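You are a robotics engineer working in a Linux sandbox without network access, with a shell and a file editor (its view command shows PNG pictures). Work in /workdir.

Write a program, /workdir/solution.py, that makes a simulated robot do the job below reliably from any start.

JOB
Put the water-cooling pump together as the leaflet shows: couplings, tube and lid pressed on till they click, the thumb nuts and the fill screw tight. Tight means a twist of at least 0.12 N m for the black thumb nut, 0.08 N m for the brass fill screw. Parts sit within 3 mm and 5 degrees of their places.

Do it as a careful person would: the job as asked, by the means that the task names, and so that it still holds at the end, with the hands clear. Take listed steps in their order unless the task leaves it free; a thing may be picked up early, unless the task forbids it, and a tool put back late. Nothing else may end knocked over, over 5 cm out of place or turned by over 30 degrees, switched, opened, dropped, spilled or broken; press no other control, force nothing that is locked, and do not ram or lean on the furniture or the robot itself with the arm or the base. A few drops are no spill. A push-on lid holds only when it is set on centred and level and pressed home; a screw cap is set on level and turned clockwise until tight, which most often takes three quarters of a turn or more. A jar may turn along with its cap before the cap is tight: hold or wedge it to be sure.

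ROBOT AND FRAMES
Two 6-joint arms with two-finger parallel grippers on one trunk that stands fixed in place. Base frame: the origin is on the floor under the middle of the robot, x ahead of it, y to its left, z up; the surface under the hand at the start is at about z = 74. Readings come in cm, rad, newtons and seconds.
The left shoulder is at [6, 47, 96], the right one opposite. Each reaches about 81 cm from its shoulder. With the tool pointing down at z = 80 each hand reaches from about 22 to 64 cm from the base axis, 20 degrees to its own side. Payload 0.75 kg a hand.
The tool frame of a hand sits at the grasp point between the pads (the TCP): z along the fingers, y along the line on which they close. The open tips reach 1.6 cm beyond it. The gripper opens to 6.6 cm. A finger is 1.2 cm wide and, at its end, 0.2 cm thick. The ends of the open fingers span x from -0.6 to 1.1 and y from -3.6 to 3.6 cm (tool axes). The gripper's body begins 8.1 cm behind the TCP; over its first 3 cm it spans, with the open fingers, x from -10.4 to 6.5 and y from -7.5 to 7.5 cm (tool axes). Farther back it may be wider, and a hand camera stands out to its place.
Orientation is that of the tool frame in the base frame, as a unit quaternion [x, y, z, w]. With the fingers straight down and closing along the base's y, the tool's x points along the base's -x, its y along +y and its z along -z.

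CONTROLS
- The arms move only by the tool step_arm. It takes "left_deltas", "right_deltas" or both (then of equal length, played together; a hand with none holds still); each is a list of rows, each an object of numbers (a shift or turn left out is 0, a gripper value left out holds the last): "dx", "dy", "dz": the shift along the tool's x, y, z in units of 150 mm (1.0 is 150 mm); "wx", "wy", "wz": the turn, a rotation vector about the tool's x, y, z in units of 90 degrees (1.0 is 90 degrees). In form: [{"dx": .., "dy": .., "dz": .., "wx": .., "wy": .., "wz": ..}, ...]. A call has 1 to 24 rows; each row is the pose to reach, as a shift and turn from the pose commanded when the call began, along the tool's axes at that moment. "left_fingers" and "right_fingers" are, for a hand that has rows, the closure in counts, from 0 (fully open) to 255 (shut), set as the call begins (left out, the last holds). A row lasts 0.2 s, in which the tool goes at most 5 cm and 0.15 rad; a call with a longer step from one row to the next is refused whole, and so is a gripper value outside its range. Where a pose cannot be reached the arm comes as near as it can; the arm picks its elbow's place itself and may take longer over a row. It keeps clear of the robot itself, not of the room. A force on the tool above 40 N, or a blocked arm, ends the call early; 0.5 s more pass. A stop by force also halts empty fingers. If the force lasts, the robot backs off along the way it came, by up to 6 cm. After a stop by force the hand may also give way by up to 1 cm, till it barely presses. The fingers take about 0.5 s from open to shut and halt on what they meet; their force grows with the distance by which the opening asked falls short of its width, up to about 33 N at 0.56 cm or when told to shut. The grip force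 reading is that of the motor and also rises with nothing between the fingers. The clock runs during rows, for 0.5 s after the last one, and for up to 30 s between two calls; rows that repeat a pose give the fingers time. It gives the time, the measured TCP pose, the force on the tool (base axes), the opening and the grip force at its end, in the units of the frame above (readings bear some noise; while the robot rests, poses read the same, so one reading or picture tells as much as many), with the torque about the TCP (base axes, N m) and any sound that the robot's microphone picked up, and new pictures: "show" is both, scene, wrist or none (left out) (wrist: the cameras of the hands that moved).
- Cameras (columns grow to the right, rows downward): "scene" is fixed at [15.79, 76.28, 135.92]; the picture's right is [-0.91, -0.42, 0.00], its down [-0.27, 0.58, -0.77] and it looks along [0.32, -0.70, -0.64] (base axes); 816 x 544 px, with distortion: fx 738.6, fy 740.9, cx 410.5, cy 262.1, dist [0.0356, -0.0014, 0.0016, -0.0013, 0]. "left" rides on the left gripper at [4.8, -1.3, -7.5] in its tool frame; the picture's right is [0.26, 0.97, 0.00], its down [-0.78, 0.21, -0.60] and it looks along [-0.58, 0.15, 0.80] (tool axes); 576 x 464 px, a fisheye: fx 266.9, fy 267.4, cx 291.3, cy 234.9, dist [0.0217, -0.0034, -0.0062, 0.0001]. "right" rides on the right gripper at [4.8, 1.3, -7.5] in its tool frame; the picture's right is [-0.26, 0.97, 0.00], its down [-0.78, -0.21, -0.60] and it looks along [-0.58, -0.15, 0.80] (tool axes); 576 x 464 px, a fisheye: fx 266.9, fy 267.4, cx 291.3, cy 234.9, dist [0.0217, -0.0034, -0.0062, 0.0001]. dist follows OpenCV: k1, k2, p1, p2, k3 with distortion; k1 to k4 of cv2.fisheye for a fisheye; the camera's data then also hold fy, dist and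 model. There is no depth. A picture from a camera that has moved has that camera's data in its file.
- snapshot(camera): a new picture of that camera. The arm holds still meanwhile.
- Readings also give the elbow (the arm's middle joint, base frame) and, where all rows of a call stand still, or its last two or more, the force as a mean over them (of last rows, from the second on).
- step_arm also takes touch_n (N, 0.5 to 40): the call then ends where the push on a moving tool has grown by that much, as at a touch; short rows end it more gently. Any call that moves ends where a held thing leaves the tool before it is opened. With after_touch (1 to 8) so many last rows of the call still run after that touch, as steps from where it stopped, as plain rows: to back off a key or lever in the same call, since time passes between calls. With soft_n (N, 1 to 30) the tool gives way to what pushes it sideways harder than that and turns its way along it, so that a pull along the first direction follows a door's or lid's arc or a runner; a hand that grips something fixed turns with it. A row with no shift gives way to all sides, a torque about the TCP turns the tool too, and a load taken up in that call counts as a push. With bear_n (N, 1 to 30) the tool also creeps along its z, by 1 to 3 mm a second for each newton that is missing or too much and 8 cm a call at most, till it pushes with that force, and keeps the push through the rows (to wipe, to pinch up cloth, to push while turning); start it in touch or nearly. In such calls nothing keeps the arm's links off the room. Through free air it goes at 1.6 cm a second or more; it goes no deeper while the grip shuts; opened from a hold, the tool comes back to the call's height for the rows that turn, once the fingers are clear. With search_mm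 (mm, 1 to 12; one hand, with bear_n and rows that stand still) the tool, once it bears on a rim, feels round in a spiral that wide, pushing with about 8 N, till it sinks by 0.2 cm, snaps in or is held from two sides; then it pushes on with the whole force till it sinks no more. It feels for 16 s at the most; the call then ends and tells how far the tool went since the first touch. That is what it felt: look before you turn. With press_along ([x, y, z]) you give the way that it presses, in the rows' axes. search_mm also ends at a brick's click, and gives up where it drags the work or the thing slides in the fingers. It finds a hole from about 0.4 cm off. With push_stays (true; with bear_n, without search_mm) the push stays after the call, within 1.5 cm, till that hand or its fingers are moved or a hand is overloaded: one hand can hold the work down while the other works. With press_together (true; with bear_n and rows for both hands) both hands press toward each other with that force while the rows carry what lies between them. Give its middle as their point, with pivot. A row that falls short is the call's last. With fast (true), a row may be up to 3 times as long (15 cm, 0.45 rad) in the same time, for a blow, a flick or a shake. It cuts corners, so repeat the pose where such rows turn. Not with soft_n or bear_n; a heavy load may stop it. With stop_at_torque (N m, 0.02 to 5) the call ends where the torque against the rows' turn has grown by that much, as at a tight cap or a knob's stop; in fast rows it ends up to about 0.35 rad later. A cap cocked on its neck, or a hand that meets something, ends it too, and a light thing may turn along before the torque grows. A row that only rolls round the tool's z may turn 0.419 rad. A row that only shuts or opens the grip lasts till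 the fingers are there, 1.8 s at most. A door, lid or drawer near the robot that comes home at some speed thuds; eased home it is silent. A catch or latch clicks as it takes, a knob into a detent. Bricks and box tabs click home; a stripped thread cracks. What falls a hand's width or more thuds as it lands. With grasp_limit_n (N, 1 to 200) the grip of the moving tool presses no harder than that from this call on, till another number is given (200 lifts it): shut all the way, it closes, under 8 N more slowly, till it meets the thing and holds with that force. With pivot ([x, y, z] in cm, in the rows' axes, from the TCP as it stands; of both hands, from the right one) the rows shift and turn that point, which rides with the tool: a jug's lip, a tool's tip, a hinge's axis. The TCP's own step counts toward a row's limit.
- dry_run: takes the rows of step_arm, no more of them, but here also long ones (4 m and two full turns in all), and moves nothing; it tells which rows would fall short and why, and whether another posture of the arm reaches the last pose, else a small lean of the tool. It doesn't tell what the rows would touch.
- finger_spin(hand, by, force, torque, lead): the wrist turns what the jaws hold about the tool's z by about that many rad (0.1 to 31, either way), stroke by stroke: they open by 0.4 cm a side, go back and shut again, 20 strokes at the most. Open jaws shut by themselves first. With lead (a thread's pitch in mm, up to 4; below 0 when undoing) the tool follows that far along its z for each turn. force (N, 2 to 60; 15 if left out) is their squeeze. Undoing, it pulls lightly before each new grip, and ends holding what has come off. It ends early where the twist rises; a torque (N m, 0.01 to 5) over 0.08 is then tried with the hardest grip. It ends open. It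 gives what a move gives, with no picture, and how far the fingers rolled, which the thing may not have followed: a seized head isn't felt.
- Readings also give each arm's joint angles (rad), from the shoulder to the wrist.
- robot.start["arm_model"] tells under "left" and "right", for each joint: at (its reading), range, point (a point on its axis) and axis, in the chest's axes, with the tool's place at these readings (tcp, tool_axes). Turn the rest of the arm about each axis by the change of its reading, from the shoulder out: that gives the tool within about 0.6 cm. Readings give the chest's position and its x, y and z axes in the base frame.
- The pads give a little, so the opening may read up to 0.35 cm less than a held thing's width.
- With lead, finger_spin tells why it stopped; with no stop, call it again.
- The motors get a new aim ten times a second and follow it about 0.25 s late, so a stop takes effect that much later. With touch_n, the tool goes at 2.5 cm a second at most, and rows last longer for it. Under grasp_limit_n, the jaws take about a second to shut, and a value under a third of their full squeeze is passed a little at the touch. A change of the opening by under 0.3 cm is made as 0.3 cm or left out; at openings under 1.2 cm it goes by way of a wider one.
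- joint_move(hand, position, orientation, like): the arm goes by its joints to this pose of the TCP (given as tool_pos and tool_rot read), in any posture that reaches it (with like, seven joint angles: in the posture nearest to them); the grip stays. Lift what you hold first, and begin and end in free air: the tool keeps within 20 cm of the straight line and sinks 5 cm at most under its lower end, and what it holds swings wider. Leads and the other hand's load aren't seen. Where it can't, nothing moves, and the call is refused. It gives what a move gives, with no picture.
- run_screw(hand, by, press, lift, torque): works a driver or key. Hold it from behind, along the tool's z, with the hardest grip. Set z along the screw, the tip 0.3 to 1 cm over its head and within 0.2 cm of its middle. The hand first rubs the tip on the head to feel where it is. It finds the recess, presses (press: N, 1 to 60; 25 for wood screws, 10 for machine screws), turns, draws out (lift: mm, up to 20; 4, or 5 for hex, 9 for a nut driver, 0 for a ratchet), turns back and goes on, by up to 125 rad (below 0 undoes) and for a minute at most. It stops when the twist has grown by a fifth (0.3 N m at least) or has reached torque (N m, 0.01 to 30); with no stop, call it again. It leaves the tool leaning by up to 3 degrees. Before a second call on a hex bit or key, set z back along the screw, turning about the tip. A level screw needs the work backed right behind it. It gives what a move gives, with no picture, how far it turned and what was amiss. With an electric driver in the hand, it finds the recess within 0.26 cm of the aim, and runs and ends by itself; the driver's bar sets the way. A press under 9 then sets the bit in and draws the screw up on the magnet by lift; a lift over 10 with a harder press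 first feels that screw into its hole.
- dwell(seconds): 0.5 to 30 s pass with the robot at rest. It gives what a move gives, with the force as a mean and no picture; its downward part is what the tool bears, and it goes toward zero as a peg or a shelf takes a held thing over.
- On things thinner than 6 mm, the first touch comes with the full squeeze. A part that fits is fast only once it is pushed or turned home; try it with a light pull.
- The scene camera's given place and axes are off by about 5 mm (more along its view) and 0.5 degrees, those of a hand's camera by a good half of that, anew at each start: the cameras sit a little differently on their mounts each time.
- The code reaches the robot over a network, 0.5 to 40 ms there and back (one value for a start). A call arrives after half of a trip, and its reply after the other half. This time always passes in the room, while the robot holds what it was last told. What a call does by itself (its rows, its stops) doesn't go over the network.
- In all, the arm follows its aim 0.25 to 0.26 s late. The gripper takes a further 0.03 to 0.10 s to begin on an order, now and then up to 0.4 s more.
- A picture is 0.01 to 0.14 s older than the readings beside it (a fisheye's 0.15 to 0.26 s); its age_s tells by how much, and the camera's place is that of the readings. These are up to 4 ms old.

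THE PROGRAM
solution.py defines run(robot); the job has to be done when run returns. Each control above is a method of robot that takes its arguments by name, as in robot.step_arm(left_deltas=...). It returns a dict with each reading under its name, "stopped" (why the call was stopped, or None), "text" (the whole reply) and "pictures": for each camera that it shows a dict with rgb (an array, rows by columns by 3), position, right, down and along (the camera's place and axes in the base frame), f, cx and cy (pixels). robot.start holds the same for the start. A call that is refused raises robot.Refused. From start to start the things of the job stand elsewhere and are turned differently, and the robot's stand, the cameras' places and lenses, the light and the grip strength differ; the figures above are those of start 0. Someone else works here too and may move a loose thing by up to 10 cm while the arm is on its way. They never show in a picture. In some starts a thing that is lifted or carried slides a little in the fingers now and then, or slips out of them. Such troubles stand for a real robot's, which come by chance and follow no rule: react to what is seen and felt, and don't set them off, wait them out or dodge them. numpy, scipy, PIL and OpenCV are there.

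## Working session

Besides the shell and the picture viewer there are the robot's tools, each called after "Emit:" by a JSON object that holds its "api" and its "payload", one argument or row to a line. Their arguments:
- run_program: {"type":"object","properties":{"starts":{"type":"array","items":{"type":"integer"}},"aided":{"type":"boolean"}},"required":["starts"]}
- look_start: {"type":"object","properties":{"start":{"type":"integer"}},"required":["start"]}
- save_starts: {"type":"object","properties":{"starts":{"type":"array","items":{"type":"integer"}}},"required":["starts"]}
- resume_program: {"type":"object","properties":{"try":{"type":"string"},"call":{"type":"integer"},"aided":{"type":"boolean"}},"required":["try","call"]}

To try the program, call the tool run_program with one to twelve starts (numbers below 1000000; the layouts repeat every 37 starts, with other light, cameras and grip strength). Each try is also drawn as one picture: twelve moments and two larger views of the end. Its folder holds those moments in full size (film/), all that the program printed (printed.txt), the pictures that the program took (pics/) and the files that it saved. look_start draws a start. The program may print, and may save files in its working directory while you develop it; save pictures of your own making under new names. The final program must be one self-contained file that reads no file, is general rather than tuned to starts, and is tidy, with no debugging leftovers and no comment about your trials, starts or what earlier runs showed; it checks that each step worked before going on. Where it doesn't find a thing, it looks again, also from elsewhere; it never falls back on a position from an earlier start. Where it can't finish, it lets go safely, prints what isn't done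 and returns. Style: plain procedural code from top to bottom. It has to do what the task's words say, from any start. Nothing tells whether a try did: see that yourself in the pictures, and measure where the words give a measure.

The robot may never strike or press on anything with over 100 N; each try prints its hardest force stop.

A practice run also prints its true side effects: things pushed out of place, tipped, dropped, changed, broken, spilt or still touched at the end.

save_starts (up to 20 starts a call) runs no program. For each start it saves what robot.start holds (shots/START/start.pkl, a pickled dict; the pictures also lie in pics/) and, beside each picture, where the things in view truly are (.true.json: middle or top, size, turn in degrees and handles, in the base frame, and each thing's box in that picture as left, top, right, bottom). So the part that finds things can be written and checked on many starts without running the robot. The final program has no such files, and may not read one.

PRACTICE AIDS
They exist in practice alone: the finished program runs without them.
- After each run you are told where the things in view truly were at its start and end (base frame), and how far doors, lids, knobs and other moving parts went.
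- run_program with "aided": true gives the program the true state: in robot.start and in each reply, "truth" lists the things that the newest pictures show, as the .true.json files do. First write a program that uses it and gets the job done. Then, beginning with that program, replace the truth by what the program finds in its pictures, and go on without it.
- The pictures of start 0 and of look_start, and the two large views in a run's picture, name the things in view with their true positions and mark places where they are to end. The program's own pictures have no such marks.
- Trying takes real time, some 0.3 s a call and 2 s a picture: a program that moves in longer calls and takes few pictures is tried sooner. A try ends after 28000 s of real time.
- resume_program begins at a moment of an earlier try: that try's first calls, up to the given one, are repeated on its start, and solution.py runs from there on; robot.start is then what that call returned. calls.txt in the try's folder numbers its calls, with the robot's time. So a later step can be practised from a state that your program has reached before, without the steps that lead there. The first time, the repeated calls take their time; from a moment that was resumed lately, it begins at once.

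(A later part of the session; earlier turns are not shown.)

```bash
cd /workdir && ls && wc -l src/*.py *.py
```

```text
E.pkl
__pycache__
an1.py
an10.py
an11.py
an12.py
an13.py
an14.py
an15.py
an16.py
an17.py
an18.py
an19.py
an2.py
an20.py
an21.py
an22.py
an23.py
an24.py
an25.py
an26.py
an27.py
an28.py
an29.py
an3.py
an30.py
an31.py
an32.py
an33.py
an34.py
an35.py
an36.py
an37.py
an38.py
an39.py
an4.py
an5.py
an6.py
an7.py
an8.py
an9.py
arms.pkl
cal.pkl
cal0.pkl
cal1.pkl
ck
colours.pkl
dev.py
dv.py
ex.py
exp1.py
exp2.py
lay.py
pics
pl.py
pl0.txt
pl1.txt
runs
sh.py
shots
solution.py
src
src_v1
st.py
start0
sv.py
svcal.pkl
trunk.pkl
v
zoom.py
zz.py
    86 src/a_geom.py
    75 src/b_models.py
   320 src/c_vision.py
   137 src/d_arm.py
    90 src/e_move.py
    99 src/f_see.py
   383 src/g_plan.py
   207 src/h_afind.py
   282 src/h_handle.py
    49 src/i_job.py
    10 an1.py
    19 an10.py
    18 an11.py
    17 an12.py
    37 an13.py
    11 an14.py
    14 an15.py
    10 an16.py
     7 an17.py
    16 an18.py
     7 an19.py
    21 an2.py
    15 an20.py
    20 an21.py
     9 an22.py
    40 an23.py
     4 an24.py
    14 an25.py
    18 an26.py
    17 an27.py
    21 an28.py
    15 an29.py
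    11 an3.py
    34 an30.py
     6 an31.py
    15 an32.py
    31 an33.py
    15 an34.py
    13 an35.py
     6 an36.py
    11 an37.py
    23 an38.py
    10 an39.py
    20 an4.py
    14 an5.py
    50 an6.py
    12 an7.py
    13 an8.py
    40 an9.py
    75 dev.py
    74 dv.py
   215 ex.py
    20 exp1.py
    17 exp2.py
    26 lay.py
    29 pl.py
     5 sh.py
    14 solution.py
    18 st.py
    62 sv.py
     7 zoom.py
     8 zz.py
  2982 total
```

```bash
cd /workdir && cat src/a_geom.py src/b_models.py src/c_vision.py
```

```text
import functools
import itertools
import re

import cv2
import numpy as np
from scipy.spatial.transform import Rotation

cv2.setNumThreads(1)

X, Y, Z = np.eye(3)
DEG = np.pi / 180


# ---------------------------------------------------------------- geometry

def norm(v):
    return float(np.linalg.norm(v))


def unit(v):
    return v / (np.linalg.norm(v, axis=-1, keepdims=True) + 1e-12)


def rot(w):
    return cv2.Rodrigues(np.asarray(w, float))[0]


def rotvec(R):
    return Rotation.from_matrix(R).as_rotvec()


def frame(p=(0, 0, 0), R=None):
    T = np.eye(4)
    T[:3, 3] = p
    if R is not None:
        T[:3, :3] = R
    return T


def inv(T):
    return frame(-T[:3, :3].T @ T[:3, 3], T[:3, :3].T)


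def at(T, points):
    return np.asarray(points, float) @ T[:3, :3].T + T[:3, 3]


def shifted(T, d):
    return frame(T[:3, 3] + d, T[:3, :3])


def twisted(T, twist, centre):
    """T turned by twist[3:] about centre, then shifted by twist[:3]."""
    R = rot(twist[3:])
    return frame(centre + twist[:3] + R @ (T[:3, 3] - centre), R @ T[:3, :3])


def gap(A, B):
    """Shift and turn that lead from pose A to pose B."""
    return np.r_[B[:3, 3] - A[:3, 3], rotvec(B[:3, :3] @ A[:3, :3].T)]


def align(a, b):
    """The smallest rotation that turns direction a into b."""
    axis = np.cross(a, b)
    if norm(axis) < 1e-9 and a @ b < 0:
        return rot(unit(np.cross(a, X if abs(a[0]) < 0.9 else Y)) * np.pi)
    return rot(unit(axis) * np.arctan2(norm(axis), a @ b))


def heading(v):
    return float(np.arctan2(v[1], v[0]))


def way(angle):
    return np.array([np.cos(angle), np.sin(angle), 0.0])


def wrap(angle):
    return (angle + np.pi) % (2 * np.pi) - np.pi


def angle_between(a, b):
    return float(np.arctan2(norm(np.cross(a, b)), a @ b))


# ---------------------------------------------------------------- the parts (cm, z up, foot at z = 0)

MAT, BESIDE_MAT = np.array([[100.0, 140, 117], [169, 157, 134]])
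# Colour facing up, colour facing sideways, and how much of the brightness is mere reflection.
LOOKS = {
    "black": (52, 53, 55, 22, 29, 25, 0),
    "hole": (32, 33, 33, 28, 31, 30, 0),
    "pit": (88, 89, 87, 88, 89, 87, 0),
    "white": (203, 204, 201, 125, 137, 128, 0),
    "steel": (175, 175, 175, 100, 140, 117, 0.5),
    "bright": (175, 175, 175, 45, 45, 45, 0),
    "chrome": (160, 161, 160, 105, 130, 115, 1),
    "brass": (175, 140, 58, 80, 86, 31, 0.6),
    "orange": (202, 129, 64, 100, 60, 19, 0),
    "brown": (79, 43, 14, 79, 43, 14, 0),
    "red": (158, 58, 54, 106, 38, 37, 0),
    "blue": (62, 104, 173, 30, 58, 95, 0),
    "mesh": (66, 88, 88, 58, 79, 80, 0),
    "clear": (126, 148, 146, 110, 138, 128, 0.3),
    "pink": (168, 120, 131, 95, 60, 67, 0),
}


def box(length, width, z0, z1, look):
    half = np.array([length / 2, width / 2, 0])
    return {"low": -half + z0 * Z, "high": half + z1 * Z, "look": look}


def drum(diameter, z0, z1, look, xy=(0, 0), bore=0.0):
    return {"r": diameter / 2, "bore": bore / 2, "z": (z0, z1), "xy": np.array(xy, float), "look": look}


def spot(diameter, z, look, xy=(0, 0)):
    return drum(diameter, z, z, look, xy)


STUDS = [(6.1, 1.9), (-6.1, -1.9), (6.1, -1.9), (-6.1, 1.9)]
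PORTS = [(3.0, 1.5), (3.0, -1.5)]
WELL = (-1.8, 0.0)
SHAPES = {
    "body": [box(15.92, 8.7, 0.52, 0.53, "steel"), box(14, 5.6, 0.53, 4.05, "black"),
             drum(4.13, 4.05, 4.48, "bright", WELL, 3.53)] + [drum(0.45, 4.05, 6.9, "chrome", xy) for xy in STUDS],
    "top": [box(14, 5.6, 0, 2.19, "white"), drum(3.77, 2.19, 3.2, "white", WELL), spot(1.67, 3.201, "pit", WELL),
            drum(3.9, 2.39, 2.67, "red", WELL)] + [spot(0.62, 2.191, "hole", xy) for xy in STUDS]
           + [spot(1.08, 2.191, "pit", xy) for xy in PORTS],
    "impeller": [drum(2.79, 0, 1.35, "black"), drum(3.43, 1.35, 2.33, "orange"), spot(1.14, 2.331, "brown")],
    "ring": [drum(4.93, 0, 0.37, "red", bore=4.18)],
    "nut": [drum(1.56, 0, 1.39, "black")],
    "coupling": [drum(0.92, 0, 0.75, "chrome"), drum(1.79, 0.75, 2.07, "chrome"), drum(1.06, 2.07, 3.5, "chrome"),
                 spot(0.73, 3.501, "hole")],
    "strainer": [drum(1.6, 0, 1.26, "blue"), drum(1.55, 1.26, 5.0, "mesh"), drum(1.6, 5.0, 5.52, "blue")],
    "tube": [drum(4.86, 0, 1.23, "black", bore=4.03), drum(4.6, 1.23, 9.02, "clear", bore=4.3)],
    "lid": [drum(3.7, 0, 0.82, "black", bore=1.31), drum(4.9, 0.82, 2.08, "black", bore=1.31)],
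    "screw": [drum(1.15, 0, 0.8, "brass"), drum(2.12, 0.8, 2.0, "brass")],
    "seal holder": [box(6.8, 6.8, 0, 0.4, "pink"), box(1.6, 6.8, 0.4, 1.28, "pink"), drum(1.6, 1.28, 1.8, "pink")],
    "fitting holder": [box(19, 4, 0, 0.36, "pink")] + [
        drum(outer, 0.36, 1.31, "pink", (x, 0), inner)
        for x, outer, inner in ((-7.27, 1.92, 1.05), (-2.42, 1.92, 1.09), (2.43, 2.54, 1.72), (7.27, 2.13, 1.29))],
}

# The finger on the tool's +y side, with y counted from its pad.
FINGER_LINES = [((0.835, 0, 1.6), (-0.13, 0, 1.6), 8, 0.12, 0.85),
                ((-0.13, 0, 1.6), (-2.396, 0.61, -4.8), 16, 0.03, 0.7),
                ((0.835, 0.23, 1.6), (1.828, 2.21, -3.2), 16, 0.03, 0.7)]
FINGER_BODIES = [[(0.835, 0, 1.6), (-0.13, 0, 1.6), (0.835, 0.23, 1.6), (-0.13, 0.23, 1.6), (1.9, 0.5, -3.4),
                  (1.9, 2.25, -3.3), (-2.36, 0.61, -4.8), (-2.36, 2.6, -4.8)],
                 [(x, y, z) for y in (0.6, 2.6) for x, z in ((1.9, -3.4), (2.65, -4.0), (2.85, -4.8), (1, -5))],
                 [(x, y, z) for y in (0.6, 3.0) for x, z in ((2.4, -5.2), (2.4, -7.5), (-2.3, -7.5), (-2.3, -4.8))]]

# Per joint: the sag under gravity, the lag from friction, errors too small to correct (rad), and N cm per rad.
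SAG = np.array([0, 7.5, -4.5, 0, 3, 0]) / 1000
FRICTION = np.array([5.5, 12, 8.5, 4, 4, 4.5]) / 1000
SLACK = np.array([0.8, 1.2, 1.8, 2, 2, 4]) / 1000
STIFFNESS = np.array([60, 265, 227, 10, 37, 10]) * 100.0

# ---------------------------------------------------------------- pictures

OPPONENT = np.array([[0.33, 0.34, 0.33], [1.2, -1.2, 0.0], [-0.6, -0.6, 1.2]], np.float32)


def hues(rgb):
    """Brightness, and the logarithms of red and of blue against green."""
    level = np.log(rgb.astype(np.float32) + 8)
    return rgb[..., 1], level[..., 0] - level[..., 1], level[..., 2] - level[..., 1]


def balance(rgb):
    """The gains that give the green mat its usual colour, or None where too little of it shows."""
    coarse = rgb[:385:3, ::3]
    light, red, blue = hues(coarse)
    green = (red + blue < -0.33) & (np.abs(red - blue + 0.15) < 0.4) & (light > 70)
    return MAT / np.median(coarse[green], 0) if green.sum() > 600 else None


def prepare(shot, gain):
    """A camera's reply with its pose, its balanced colours and their gradients."""
    pic = {key: shot[key] for key in ("f", "fy", "cx", "cy", "dist")}
    axes = np.array([shot["right"], shot["down"], shot["along"]]).T
    pic["T"] = frame(shot["position"], Rotation.from_matrix(axes).as_matrix())
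    raw = cv2.GaussianBlur(shot["rgb"][:390].astype(np.float32), (0, 0), 0.8)
    smooth = raw * gain.astype(np.float32)
    glare = np.clip((raw.min(2, keepdims=True) - 200) / 30, 0, 1) * (raw.max(2, keepdims=True) > 248)
    smooth += glare * (smooth.max(2, keepdims=True) - smooth)
    pic["rgb"] = np.clip(smooth, 0, 255).astype(np.uint8)
    colour = smooth @ OPPONENT.T
    colour[..., 1:] = cv2.GaussianBlur(colour[..., 1:], (0, 0), 0.7)
    pic["dx"] = cv2.Sobel(colour, cv2.CV_32F, 1, 0, scale=8).astype(np.int16)
    pic["dy"] = cv2.Sobel(colour, cv2.CV_32F, 0, 1, scale=8).astype(np.int16)
    rows, cols = np.indices(raw.shape[:2])
    radius = np.hypot(cols - pic["cx"], rows - pic["cy"])
    lit = radius < np.percentile(radius[cv2.GaussianBlur(raw.max(2), (0, 0), 2) > 9], 99.5) - 6
    lit[:3] = lit[385:] = lit[:, :3] = lit[:, -3:] = False
    pic["free"] = lit.astype(np.uint8)
    return pic


def fisheye(k, angle):
    """How much the lens stretches an angle from its axis."""
    t = angle * angle
    return 1 + t * (k[0] + t * (k[1] + t * (k[2] + t * k[3])))


def project(pic, points):
    v = (np.asarray(points, float) - pic["T"][:3, 3]) @ pic["T"][:3, :3]
    r = np.hypot(v[..., 0], v[..., 1]) + 1e-9
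    angle = np.minimum(np.arctan2(r, v[..., 2]), 1.45)
    return v[..., :2] * (angle * fisheye(pic["dist"], angle) / r)[..., None] * [pic["f"], pic["fy"]] + [pic["cx"], pic["cy"]]


def rays(pic, pixels):
    """Unit directions, in the base frame, of these pixels."""
    xy = (np.asarray(pixels, float) - [pic["cx"], pic["cy"]]) / [pic["f"], pic["fy"]]
    angle = r = np.linalg.norm(xy, axis=-1, keepdims=True) + 1e-9
    for _ in range(5):
        angle = r / fisheye(pic["dist"], angle)
    return np.concatenate([xy / r * np.sin(angle), np.cos(angle)], -1) @ pic["T"][:3, :3].T


def on_level(pic, pixels, z):
    d, eye = rays(pic, pixels), pic["T"][:3, 3]
    return eye + d * ((z - eye[2]) / np.minimum(d[..., 2:], -0.02))


def sample(image, pixels, mode=cv2.INTER_LINEAR):
    grid = np.asarray(pixels, np.float32)
    grid = grid.reshape(-1, grid.shape[-2] if grid.ndim > 2 else 1, 2)
    out = cv2.remap(image, grid, None, mode, borderValue=0)
    return out.reshape(np.shape(pixels)[:-1] + image.shape[2:])


def is_free(pic, pixels):
    return sample(pic["free"], pixels, cv2.INTER_NEAREST) > 0


# ---------------------------------------------------------------- models against pictures

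def cast(shape, eye, d):
    """Distance, solid and outward normal where rays from eye first meet a shape (own axes)."""
    depth, which, normal = np.full(len(d), np.inf), np.full(len(d), -1), np.zeros((len(d), 3))
    d = np.where(np.abs(d) < 1e-9, 1e-9, d)
    flat = d[:, 0] ** 2 + d[:, 1] ** 2

    def keep(t, ok, index, normal_of):
        hit = np.flatnonzero(ok & (t < depth) & (t > 0))
        if len(hit):
            depth[hit], which[hit], normal[hit] = t[hit], index, normal_of(hit)

    for i, s in enumerate(shape):
        if "low" in s:
            a, b = (s["low"] - eye) / d, (s["high"] - eye) / d
            near = np.minimum(a, b)
            t, side = near.max(1), near.argmax(1)
            keep(t, t < np.maximum(a, b).min(1), i, lambda h: -np.eye(3)[side[h]] * np.sign(d[h]))
            continue
        o = eye[:2] - s["xy"]
        z0, z1 = s["z"]
        along = d[:, :2] @ o
        for radius, sign in ((s["r"], -1), (s["bore"], 1)):
            if radius and z1 > z0:
                disc = along ** 2 - flat * (o @ o - radius ** 2)
                t = (-along + sign * np.sqrt(np.maximum(disc, 0))) / flat
                z = eye[2] + t * d[:, 2]
                keep(t, (disc > 0) & (z >= z0) & (z <= z1), i,
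                     lambda h: np.c_[-sign * (o + t[h, None] * d[h, :2]) / radius, np.zeros(len(h))])
        if eye[2] > z1 or eye[2] < z0:
            up = eye[2] > z1
            t = ((z1 if up else z0) - eye[2]) / d[:, 2]
            r2 = o @ o + 2 * t * along + t * t * flat
            keep(t, (r2 <= s["r"] ** 2) & (r2 >= s["bore"] ** 2), i, lambda h: Z if up else -Z)
    return depth, which, normal


def outline(shape, eye, step):
    """Points and tangents along every rim, corner and silhouette line of a shape."""
    points, tangents = [], []

    def line(a, b):
        n = int(np.clip(norm(b - a) / step, 2, 40))
        points.append(a + np.outer((np.arange(n) + 0.5) / n, b - a))
        tangents.append(np.tile(unit(b - a), (n, 1)))

    for s in shape:
        if "low" in s:
            ends = np.array([s["low"], s["high"]])
            for axis in range(3):
                for i, j in ((0, 0), (0, 1), (1, 0), (1, 1)):
                    a = ends[0].copy()
                    a[(axis + 1) % 3], a[(axis + 2) % 3] = ends[i, (axis + 1) % 3], ends[j, (axis + 2) % 3]
                    b = a.copy()
                    b[axis] = ends[1, axis]
                    line(a, b)
            continue
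        z0, z1 = s["z"]
        for radius in (s["r"], s["bore"]):
            for z in {z0, z1} if radius else ():
                n = int(np.clip(2 * np.pi * radius / step, 10, 90))
                t = np.arange(n) * 2 * np.pi / n
                c, n_sin = np.cos(t), np.sin(t)
                points.append(np.c_[s["xy"][0] + radius * c, s["xy"][1] + radius * n_sin, np.full(n, z)])
                tangents.append(np.c_[-n_sin, c, np.zeros(n)])
        o = eye[:2] - s["xy"]
        if norm(o) > s["r"] and z1 - z0 > 0.25:
            for sign in (-1, 1):
                xy = s["xy"] + s["r"] * way(heading(o) + sign * np.arccos(s["r"] / norm(o)))[:2]
                line(np.r_[xy, z0], np.r_[xy, z1])
    return np.vstack(points), np.vstack(tangents)


def paint(eye, d, things):
    """Distance, thing, expected colour and glossiness along rays through (shape, pose) things."""
    depth, owner = np.full(len(d), np.inf), np.full(len(d), -1)
    colour, gloss = np.tile(MAT, (len(d), 1)), np.zeros(len(d))
    if "mat" in STATE and len(d):
        colour[on_mat(eye + d * ((TABLE - eye[2]) / np.minimum(d[:, 2:], -0.02))) <= 0] = BESIDE_MAT
    for k, (shape, T) in enumerate(things):
        t, which, normal = cast(shape, at(inv(T), eye), d @ T[:3, :3])
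        hit = np.flatnonzero(t < depth)
        looks = np.array([LOOKS[s["look"]] for s in shape])[which[hit]]
        up = np.clip(normal[hit] @ T[2, :3], 0, 1)[:, None]
        colour[hit] = looks[:, :3] * up + looks[:, 3:6] * (1 - up)
        depth[hit], owner[hit], gloss[hit] = t[hit], k, looks[:, 6]
    return depth, owner, colour, gloss


def edges(pic, shape, T, others=(), spacing=3.0):
    """The model's edge points that this picture should show, with the colour step across each."""
    if callable(shape):
        return shape(pic, T)
    eye = pic["T"][:3, 3]
    local, tangent = outline(shape, at(inv(T), eye), spacing * norm(T[:3, 3] - eye) / pic["f"])
    points = at(T, local)
    pixels = project(pic, points)
    inside = is_free(pic, pixels)
    total = len(points)
    local, points, pixels, tangent = local[inside], points[inside], pixels[inside], tangent[inside]
    distance = np.linalg.norm(points - eye, axis=1)
    d = unit(points - eye)
    across = unit(np.cross(d, tangent @ T[:3, :3].T)) / pic["f"]
    probes = np.vstack([unit(d + k * across) for k in (0.05, -0.05, 1.2, -1.2)])
    depth, owner, colour, gloss = (v.reshape((4, len(d)) + v.shape[1:])
                                   for v in paint(eye, probes, [(shape, T), *others]))
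    seen = ((owner[:2] == 0) & (np.abs(depth[:2] - distance) < 0.03 + 0.012 * distance)).any(0)
    seen &= depth[:2].min(0) > distance - 0.03 - 0.012 * distance
    step = (colour[2] - colour[3]) @ OPPONENT.T
    contrast = np.linalg.norm(step, axis=1)
    seen &= (contrast > 9) & (np.abs(colour[0] - colour[1]).sum(1) > 8)
    normal = project(pic, eye + d + across) - pixels
    along = project(pic, points + 0.01 * tangent @ T[:3, :3].T) - pixels
    perp = unit(along[:, ::-1] * [1, -1])
    normal = perp * np.sign((perp * normal).sum(1, keepdims=True))
    found = {"local": local, "pixels": pixels, "normal": normal, "step": unit(step),
             "contrast": contrast, "gloss": gloss[2:].max(0)}
    found = {key: v[seen] for key, v in found.items()}
    found["inside"] = inside.sum() / total
    return found


def response(pic, e, pixels):
    """How well the gradient at pixels (edge point by candidate) agrees with each expected step."""
    dx, dy = sample(pic["dx"], pixels) / np.float32(64), sample(pic["dy"], pixels) / np.float32(64)
    nx, ny = e["normal"][:, 0, None, None], e["normal"][:, 1, None, None]
    g, sideways = dx * nx + dy * ny, dx * ny - dy * nx
    step, gloss = e["step"][:, None, :], e["gloss"][:, None]
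    match = (g * step).sum(2)
    match += gloss * (np.abs(g[..., 0]) * np.maximum(np.abs(step[..., 0]), 0.5) - g[..., 0] * step[..., 0])
    return match - 0.5 * np.linalg.norm(sideways, axis=2)


def agreement(e, match):
    return np.clip(match / (1.0 + 0.035 * e["contrast"][:, None]), 0, 1)


def slide(pic, shape, T, reach, others=()):
    """The best score of the model within reach pixels of T, and T swung about the camera to it."""
    e = edges(pic, shape, T, others, spacing=4.0)
    if len(e["local"]) < 10:
        return 0.0, T
    e = {key: v[::1 + len(e["local"]) // 160] for key, v in e.items() if key != "inside"}
    ticks = np.arange(-reach, reach + 0.1, 1.5)
    shifts = np.stack(np.meshgrid(ticks, ticks), -1).reshape(-1, 2)
    score = agreement(e, response(pic, e, e["pixels"][:, None] + shifts)).mean(0)
    best = np.argmax(score - 0.03 * (shifts ** 2).sum(1) / reach ** 2)
    middle = e["pixels"].mean(0)
    swing = align(rays(pic, middle), rays(pic, middle + shifts[best]))
    eye, centre = pic["T"][:3, 3], at(T, e["local"].mean(0))
    return float(score[best]), shifted(T, eye + swing @ (centre - eye) - centre)


def measure(pic, e, T, reach):
    """Offsets along each edge point's normal to the edge that the picture shows, with weights."""
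    pixels = project(pic, at(T, e["local"]))
    ticks = np.arange(-reach - 0.5, reach + 0.51, 0.5)
    match = response(pic, e, pixels[:, None] + ticks[:, None] * e["normal"][:, None])
    peak = (match[:, 1:-1] >= match[:, :-2]) & (match[:, 1:-1] > match[:, 2:])
    enough = 2.0 + 0.08 * e["contrast"][:, None]
    rank = np.where(peak, np.tanh(match[:, 1:-1] / enough), -1) * (1 - 0.35 * (ticks[1:-1] / reach) ** 2)
    k, i = np.arange(len(pixels)), rank.argmax(1) + 1
    a, b, c = match[k, i - 1], match[k, i], match[k, i + 1]
    offset = ticks[i] + 0.25 * np.clip((a - c) / np.minimum(a - 2 * b + c, -1e-6), -1, 1)
    weight = agreement(e, b[:, None])[:, 0] ** 2 * peak[k, i - 1]
    return pixels, offset, weight


def fit(pic, shape, T, prior, others=(), reaches=(6, 3, 2)):
    """Pose of a shape from its edges. prior: pose, centre and covariance of shift and turn.

    Returns the pose, a score from 0 to 1, the number of edge points and the pose's covariance.
    """
    T0, centre0, cov = prior
    middle = at(inv(T0), centre0)
    stiffness = np.linalg.inv(cov)
    H = stiffness
    for reach in reaches:
        e = edges(pic, shape, T, others)
        if len(e["local"]) < 10:
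            return T, 0.0, 0, cov
        for _ in range(3):
            pixels, offset, weight = measure(pic, e, T, reach)
            points, centre = at(T, e["local"]), at(T, middle)
            slope = np.stack([((project(pic, points + 0.01 * a) - pixels) * e["normal"]).sum(1) / 0.01
                              for a in (X, Y, Z)], 1)
            J = np.c_[slope, np.cross(points - centre, slope)]
            back = np.r_[centre0 - centre, rotvec(T0[:3, :3] @ T[:3, :3].T)]
            weight *= min(1.0, 60 / (weight.sum() + 1e-6)) / 0.6 ** 2
            twist = np.zeros(6)
            for scale in (0.7 * reach, 0.4 * reach, 0.3 * reach):
                w = weight / (1 + ((offset - J @ twist) / scale) ** 2) ** 2
                H = (J.T * w) @ J + stiffness
                twist = np.linalg.solve(H, (J.T * w) @ offset + stiffness @ back)
            T = twisted(T, twist, centre)
    _, offset, weight = measure(pic, e, T, 2)
    score = float(np.mean(np.sqrt(weight) * np.clip(1.75 - np.abs(offset), 0, 1)))
    return T, score, len(offset), np.linalg.inv(H)


def finger_edges(width):
    """The outline of both finger tips at this opening, as a model in the tool frame."""
    def model(pic, T):
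        local, tangent, inner = [], [], []
        for side in (1, -1):
            mirror, out = np.array([1, side, 1]), np.array([0, width / 2, 0])
            for a, b, count, start, end in FINGER_LINES:
                a, b = (np.array(a) + out) * mirror, (np.array(b) + out) * mirror
                local += list(a + np.outer(np.linspace(start, end, count), b - a))
                tangent += [unit(b - a)] * count
                inner += [(np.array([0, 0.5, -1]) + out) * mirror] * count
        local, n = np.array(local), len(local)
        pixels = project(pic, at(T, local))
        normal = unit((project(pic, at(T, local + 0.01 * np.array(tangent))) - pixels)[:, ::-1] * [1, -1])
        normal *= np.sign(((pixels - project(pic, at(T, inner))) * normal).sum(1, keepdims=True))
        return {"local": local, "pixels": pixels, "normal": normal, "step": np.tile(X, (n, 1)),
                "contrast": np.full(n, 80.0), "gloss": np.zeros(n), "inside": 1.0}
    return model


def hull_mask(pic, points, grow):
    """The pixels covered by the convex body with these corners."""
    points = np.asarray(points, float)
    k = np.linspace(0, 1, 6)[:, None, None, None]
    dense = (points[:, None] * k + points[None] * (1 - k)).reshape(-1, 3)
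    mask = np.zeros(pic["free"].shape, np.uint8)
    hull = cv2.convexHull(np.round(project(pic, dense)).astype(np.int32))
    cv2.fillConvexPoly(mask, hull, 1)
    if grow:
        cv2.polylines(mask, [hull], True, 1, 2 * grow)
    return mask > 0


def hide_fingers(pic, tool, width):
    for side in (1, -1):
        for piece, grow in zip(FINGER_BODIES, (3, 6, 6)):
            corners = (np.array(piece) + [0, width / 2, 0]) * [1, side, 1]
            pic["free"][hull_mask(pic, at(tool, corners), grow)] = 0
```

```bash
cd /workdir && cat src/d_arm.py src/e_move.py src/f_see.py
```

```text
# ---------------------------------------------------------------- arm models

HANDS = ("left", "right")
JOINTS = [0, 1, 3, 4, 5, 6]
ARM = {}


def other(hand):
    return HANDS[1 - HANDS.index(hand)]


def spin(angle):
    c, s = np.cos(angle), np.sin(angle)
    return np.array([[c, -s, 0], [s, c, 0], [0, 0, 1]])


def nod(angle):
    c, s = np.cos(angle), np.sin(angle)
    return np.array([[c, 0, s], [0, 1, 0], [-s, 0, c]])


def pointing(yaw, pitch=0.0):
    """Fingers down with the camera looking along yaw; pitch lifts the fingertips that way."""
    return spin(yaw) @ nod(np.pi - pitch)


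def read_arm_model(start, hand):
    model = start["arm_model"][hand]
    points = np.array(model["point"])[JOINTS] + start["chest position"]
    upper, sign = points[2] - points[1], np.sign(model["axis"][0][2])
    signs = np.array([sign, 1, 1, sign, 1, sign])
    ARM[hand] = {
        "shoulder": points[1], "signs": signs, "range": np.sort(np.array(model["range"])[JOINTS] * signs[:, None]),
        "links": (norm(upper), norm(points[4] - points[2]),
                  norm(np.array(model["tcp"]) + start["chest position"] - points[4])),
        "crank": angle_between(upper, Z) * np.sign(upper @ way(sign * model["at"][0])) - model["at"][1],
        "zero": np.zeros(6), "held": None, "gain": np.ones(3)}


def forward(hand, q):
    arm = ARM[hand]
    base = spin(q[0])
    forearm = base @ nod(q[1] + q[2])
    R = forearm @ spin(q[3]) @ nod(q[4]) @ spin(q[5])
    upper = base @ nod(q[1] + arm["crank"])[:, 2]
    return frame(arm["shoulder"] + np.array([upper, forearm[:, 2], R[:, 2]]).T @ arm["links"], R)


def backward(hand, T):
    """Joint angles for a tool pose, elbow up and wrist bent down; stretched where it is too far."""
    arm = ARM[hand]
    a, b, c = arm["links"]
    wrist = T[:3, 3] - c * T[:3, 2] - arm["shoulder"]
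    span = norm(wrist)
    bend = np.arccos(np.clip((span ** 2 - a * a - b * b) / (2 * a * b), -1, 1))
    upper = np.arccos(wrist[2] / span) - np.arctan2(b * np.sin(bend), a + b * np.cos(bend))
    R = (spin(heading(wrist)) @ nod(upper + bend)).T @ T[:3, :3]
    return np.array([heading(wrist), upper - arm["crank"], bend + arm["crank"], np.arctan2(R[1, 2], R[0, 2]),
                     np.arccos(np.clip(R[2, 2], -1, 1)), np.arctan2(R[2, 1], -R[2, 0])])


def jacobian(hand, q):
    T = forward(hand, q)
    return np.array([gap(T, forward(hand, q + 1e-4 * e)) / 1e-4 for e in np.eye(6)]).T


def joints_for(hand, T, margin=0.03):
    """The motor angles that truly put the tool at T, or None where that is out of reach."""
    true = backward(hand, T)
    q = true - ARM[hand]["zero"]
    low, high = ARM[hand]["range"].T
    within = (q > low + margin).all() and (q < high - margin).all()
    return q if within and 0.4 < q[2] < 2.7 and true[2] > 0.25 and q[4] > 0.15 and abs(q[3]) < 2 else None


def tool(hand):
    """Where the tool truly is, by the last reading."""
    return forward(hand, ARM[hand]["q"] + ARM[hand]["zero"])


def radial(hand, p):
    return heading(p - ARM[hand]["shoulder"])


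def stretch(hand, p):
    return norm((p - ARM[hand]["shoulder"])[:2])


def adjust(sightings, poses, hands):
    """Finds the motors' zero errors, the cameras' mounts and the poses of things on the table.

    A sighting is (hand, motor angles, key of the thing, its pose in the camera's frame, information).
    """
    keys = sorted({s[2] for s in sightings})
    start = {h: 12 * i for i, h in enumerate(hands)}
    start.update({k: 12 * len(hands) + 3 * i for i, k in enumerate(keys)})
    x = np.zeros(12 * len(hands) + 3 * len(keys))
    spread = np.r_[[0.03, 0.012, 0.012, 0.04, 0.04, 0.04, 0.025, 0.02, 0.035, 0.004, 0.004, 0.004] * len(hands),
                   [5, 5, 0.5] * len(keys)]
    for h in hands:
        x[start[h]:start[h] + 6] = ARM[h]["zero"]

    def mount(h, v):
        return twisted(ARM[h]["seen mount"], v, np.zeros(3))

    def thing(k, v):
        return twisted(poses[k], np.r_[v[:2], 0, 0, 0, v[2]], poses[k][:3, 3])

    def miss(s, v):
        camera = forward(s[0], s[1] + v[:6]) @ mount(s[0], v[6:12])
        return gap(s[3], inv(camera) @ thing(s[2], v[12:]))

    for robust in (30, 10, 4, 3, 3):
        H, g = np.diag(spread ** -2.0), -x / spread ** 2
        for s in sightings:
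            index = np.r_[start[s[0]] + np.arange(12), start[s[2]] + np.arange(3)]
            r = miss(s, x[index])
            J = np.array([miss(s, x[index] + 1e-5 * e) - r for e in np.eye(15)]).T / 1e-5
            W = s[4] / (1 + r @ s[4] @ r / robust ** 2)
            H[np.ix_(index, index)] += J.T @ W @ J
            g[index] -= J.T @ W @ r
        x += np.linalg.solve(H, g)
    for h in hands:
        ARM[h]["zero"] = x[start[h]:start[h] + 6]
        ARM[h]["mount"] = mount(h, x[start[h] + 6:start[h] + 12])
    return {k: thing(k, x[start[k]:start[k] + 3]) for k in keys}


def sighting(pic, key, T, cov):
    """What a fit tells about a thing's pose, in the frame of the camera."""
    turn = np.kron(np.eye(2), pic["T"][:3, :3].T)
    seen = inv(pic["T"]) @ T
    wobble = np.vstack([np.cross(np.eye(3), seen[:3, 3]).T, np.eye(3)]) * 0.002
    cov = turn @ cov @ turn.T + wobble @ wobble.T + np.diag([0.03, 0.03, 0.03, 0.002, 0.002, 0.002]) ** 2
    return pic["hand"], pic["q"], key, seen, np.linalg.inv(cov)


# ---------------------------------------------------------------- moving the arms

STATE = {}


class Mishap(Exception):
    """A step did not go as planned."""


def read(reply):
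    for hand in HANDS:
        if hand + "_tool_pos" in reply:
            arm = ARM[hand]
            turn = Rotation.from_quat(reply[hand + "_tool_rot"]).as_matrix()
            arm["q"] = backward(hand, frame(reply[hand + "_tool_pos"], turn))
            arm["width"] = reply[hand + "_gripper_width"]
            arm["force"] = np.array(reply[hand + "_wrist_force"])


def call(control, **args):
    reply = getattr(STATE["robot"], control)(**args)
    read(reply)
    return reply


def row(base, T):
    d = inv(base) @ T
    values = np.r_[d[:3, 3] / 15, rotvec(d[:3, :3]) / (90 * DEG)]
    return dict(zip(("dx", "dy", "dz", "wx", "wy", "wz"), map(float, values)))


def play(hand, aims, **options):
    """Sends a list of motor aims as rows. Returns the last reply."""
    arm, last, poses = ARM[hand], forward(hand, ARM[hand]["aim"]), []
    for aim in aims:
        T = forward(hand, aim)
        step = gap(last, T)
        parts = int(max(norm(step[:3]) / 4.5, norm(step[3:]) / 0.14)) + 1
        poses += [twisted(last, step * (k + 1) / parts, last[:3, 3]) for k in range(parts)]
        last = T
    show = options.pop("show", "none")
    for first in range(0, len(poses), 24):
        base, chunk = forward(hand, arm["aim"]), poses[first:first + 24]
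        reply = call("step_arm", **{hand + "_deltas": [row(base, T) for T in chunk]},
                     show=show if first + 24 >= len(poses) else "none", **options)
        arm["aim"] = backward(hand, chunk[-1])
        short = re.search(r"short by ([\d.]+) cm", reply["text"])
        if short and float(short[1]) < 1.5 and not reply["stopped"]:
            arm["aim"] = arm["q"] - SAG
        elif short or reply["stopped"]:
            arm["aim"] = arm["q"].copy()
            if "left the tool" in reply["text"]:
                THINGS.pop(arm["held"], None)
                arm["held"] = None
            if "stop_at_torque" in options and "torque" in (reply["stopped"] or ""):
                break
            raise Mishap(reply["stopped"] or "a pose is out of reach")
    return reply


def between(hand, A, B, share, arc):
    """A pose on the way from A to B: on the straight line, or on the arc that the joints make."""
    T = forward(hand, (1 - share) * backward(hand, A) + share * backward(hand, B))
    return T if arc else frame((1 - share) * A[:3, 3] + share * B[:3, 3], T[:3, :3])


def move(hand, T, pace=3.0, free=True, arc=False, **options):
    """Takes the tool to T, aiming each joint beyond its goal by what friction holds back."""
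    arm, start = ARM[hand], tool(hand)
    turn = np.abs(backward(hand, T) - backward(hand, start)).max()
    length = max(norm(gap(start, T)[:3]) / pace, turn / (0.05 * pace), 0.1)
    times = np.linspace(0, 1, int(np.ceil(length * 1.4 + 0.8)) + 1)[1:]
    settled, side, aims = arm["q"].copy(), np.zeros(6), []
    for s in 0.6 * np.sin(times * np.pi / 2) + 0.4 * times * (2 - times):
        q = backward(hand, between(hand, start, T, s, arc)) - arm["zero"]
        moves = np.abs(q - settled) > SLACK
        side, settled = np.where(moves, np.sign(q - settled), side), np.where(moves, q, settled)
        aims.append(q - SAG + side * FRICTION)
    reply = play(hand, aims + [aims[-1], q - SAG if free else aims[-1]], **options)
    if free:
        arm["aim"] += np.clip(arm["q"] - q, -0.02, 0.02) * np.where(side, 0.5, 0.2)
    return reply


def pressing(hand, T, force):
    """The motor aims with which the tool, stopped at T, pushes straight down with this force."""
    q = backward(hand, T)
    extra = -force * jacobian(hand, q)[2] / STIFFNESS
    return q - ARM[hand]["zero"] - SAG + extra + np.sign(extra) * FRICTION * [0, 1, 1, 0, 0, 0]

# ---------------------------------------------------------------- the things on the table

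TABLE = 74.0
THINGS = {}
MOUNTED = {}
SIGHTINGS = []


def kind(name):
    return name.rstrip("0123456789 ")


def raised(shape, offset):
    return [{**s, "low": s["low"] + offset, "high": s["high"] + offset} if "low" in s else
            {**s, "xy": s["xy"] + offset[:2], "z": (s["z"][0] + offset[2], s["z"][1] + offset[2])} for s in shape]


def shape_of(name):
    """A thing's solids; the body's include every part that is mounted on it."""
    parts = MOUNTED.items() if name == "body" else ()
    return SHAPES[kind(name)] + [s for part, seat in parts for s in raised(SHAPES[kind(part)], seat)]


def bounds(shape):
    """Middle and radius of a ball around a shape."""
    low = np.min([s["low"] if "low" in s else np.r_[s["xy"] - s["r"], s["z"][0]] for s in shape], 0)
    high = np.max([s["high"] if "low" in s else np.r_[s["xy"] + s["r"], s["z"][1]] for s in shape], 0)
    return (low + high) / 2, norm(high - low) / 2


def middle(name, T=None):
    return at(THINGS[name] if T is None else T, bounds(shape_of(name))[0])


def around(T, centre, sideways, height, tilt, turn):
    return T, centre, np.diag([sideways, sideways, height, tilt, tilt, turn]) ** 2


def neighbours(pic, name, T):
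    """The other things that overlap this one in the picture."""
    eye, near = pic["T"][:3, 3], []

    def cone(thing, pose):
        ray = middle(thing, pose) - eye
        return ray, np.arcsin(min(1.0, bounds(shape_of(thing))[1] / norm(ray)))

    ray, size = cone(name, T)
    for thing, pose in THINGS.items():
        other_ray, other_size = cone(thing, pose)
        if thing != name and angle_between(ray, other_ray) < size + other_size:
            near.append((shape_of(thing), pose))
    return near


def develop(hand, shot):
    gain = balance(shot["rgb"])
    if gain is not None:
        ARM[hand]["gain"] = gain
    return prepare(shot, ARM[hand]["gain"])


def look(hand):
    """A picture from the hand's camera, placed by the calibrated arm, with the fingers blanked."""
    arm = ARM[hand]
    pic = develop(hand, call("snapshot", camera=hand)["pictures"][hand])
    pic.update(hand=hand, q=arm["q"], T=tool(hand) @ arm["mount"])
    hide_fingers(pic, tool(hand), arm["width"])
    if arm["held"]:
        THINGS[arm["held"]] = tool(hand) @ arm["grip"]
    return pic


def in_view(hand, T, points):
    """Which points the hand's camera would see, past the open fingers, with the tool at T."""
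    camera = {**ARM[hand]["camera"], "T": T @ ARM[hand]["mount"]}
    return is_free(camera, project(camera, points))


def find_mount(hand, shot):
    """Where the camera sits on the hand, from the open fingertips in its picture."""
    pic, T, model = develop(hand, shot), forward(hand, ARM[hand]["q"]), finger_edges(ARM[hand]["width"])
    prior = around(T, pic["T"][:3, 3], 0.25, 0.25, 0.005, 0.005)
    T, score, _, _ = fit(pic, model, slide(pic, model, T, 20)[1], prior, reaches=(8, 4, 2))
    hide_fingers(pic, T, ARM[hand]["width"])
    pic["free"] = cv2.erode(pic["free"], np.ones((21, 21), np.uint8))
    ARM[hand]["camera"] = {key: pic[key] for key in ("f", "fy", "cx", "cy", "dist", "free")}
    coarse = np.indices(pic["free"].shape)[::-1, ::2, ::2].transpose(1, 2, 0) + 0.5
    ARM[hand]["camera"]["rays"] = rays({**pic, "T": frame()}, coarse)
    return score, inv(T) @ pic["T"]


def refit(pic, name, T, spread, reach=0):
    """Pose, score, edge count and covariance of a thing that is about at T."""
    shape, near = shape_of(name), neighbours(pic, name, T)
    prior = around(T, middle(name, T), *spread)
    if reach:
        T = slide(pic, shape, T, reach, near)[1]
    return fit(pic, shape, T, prior, near)
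```

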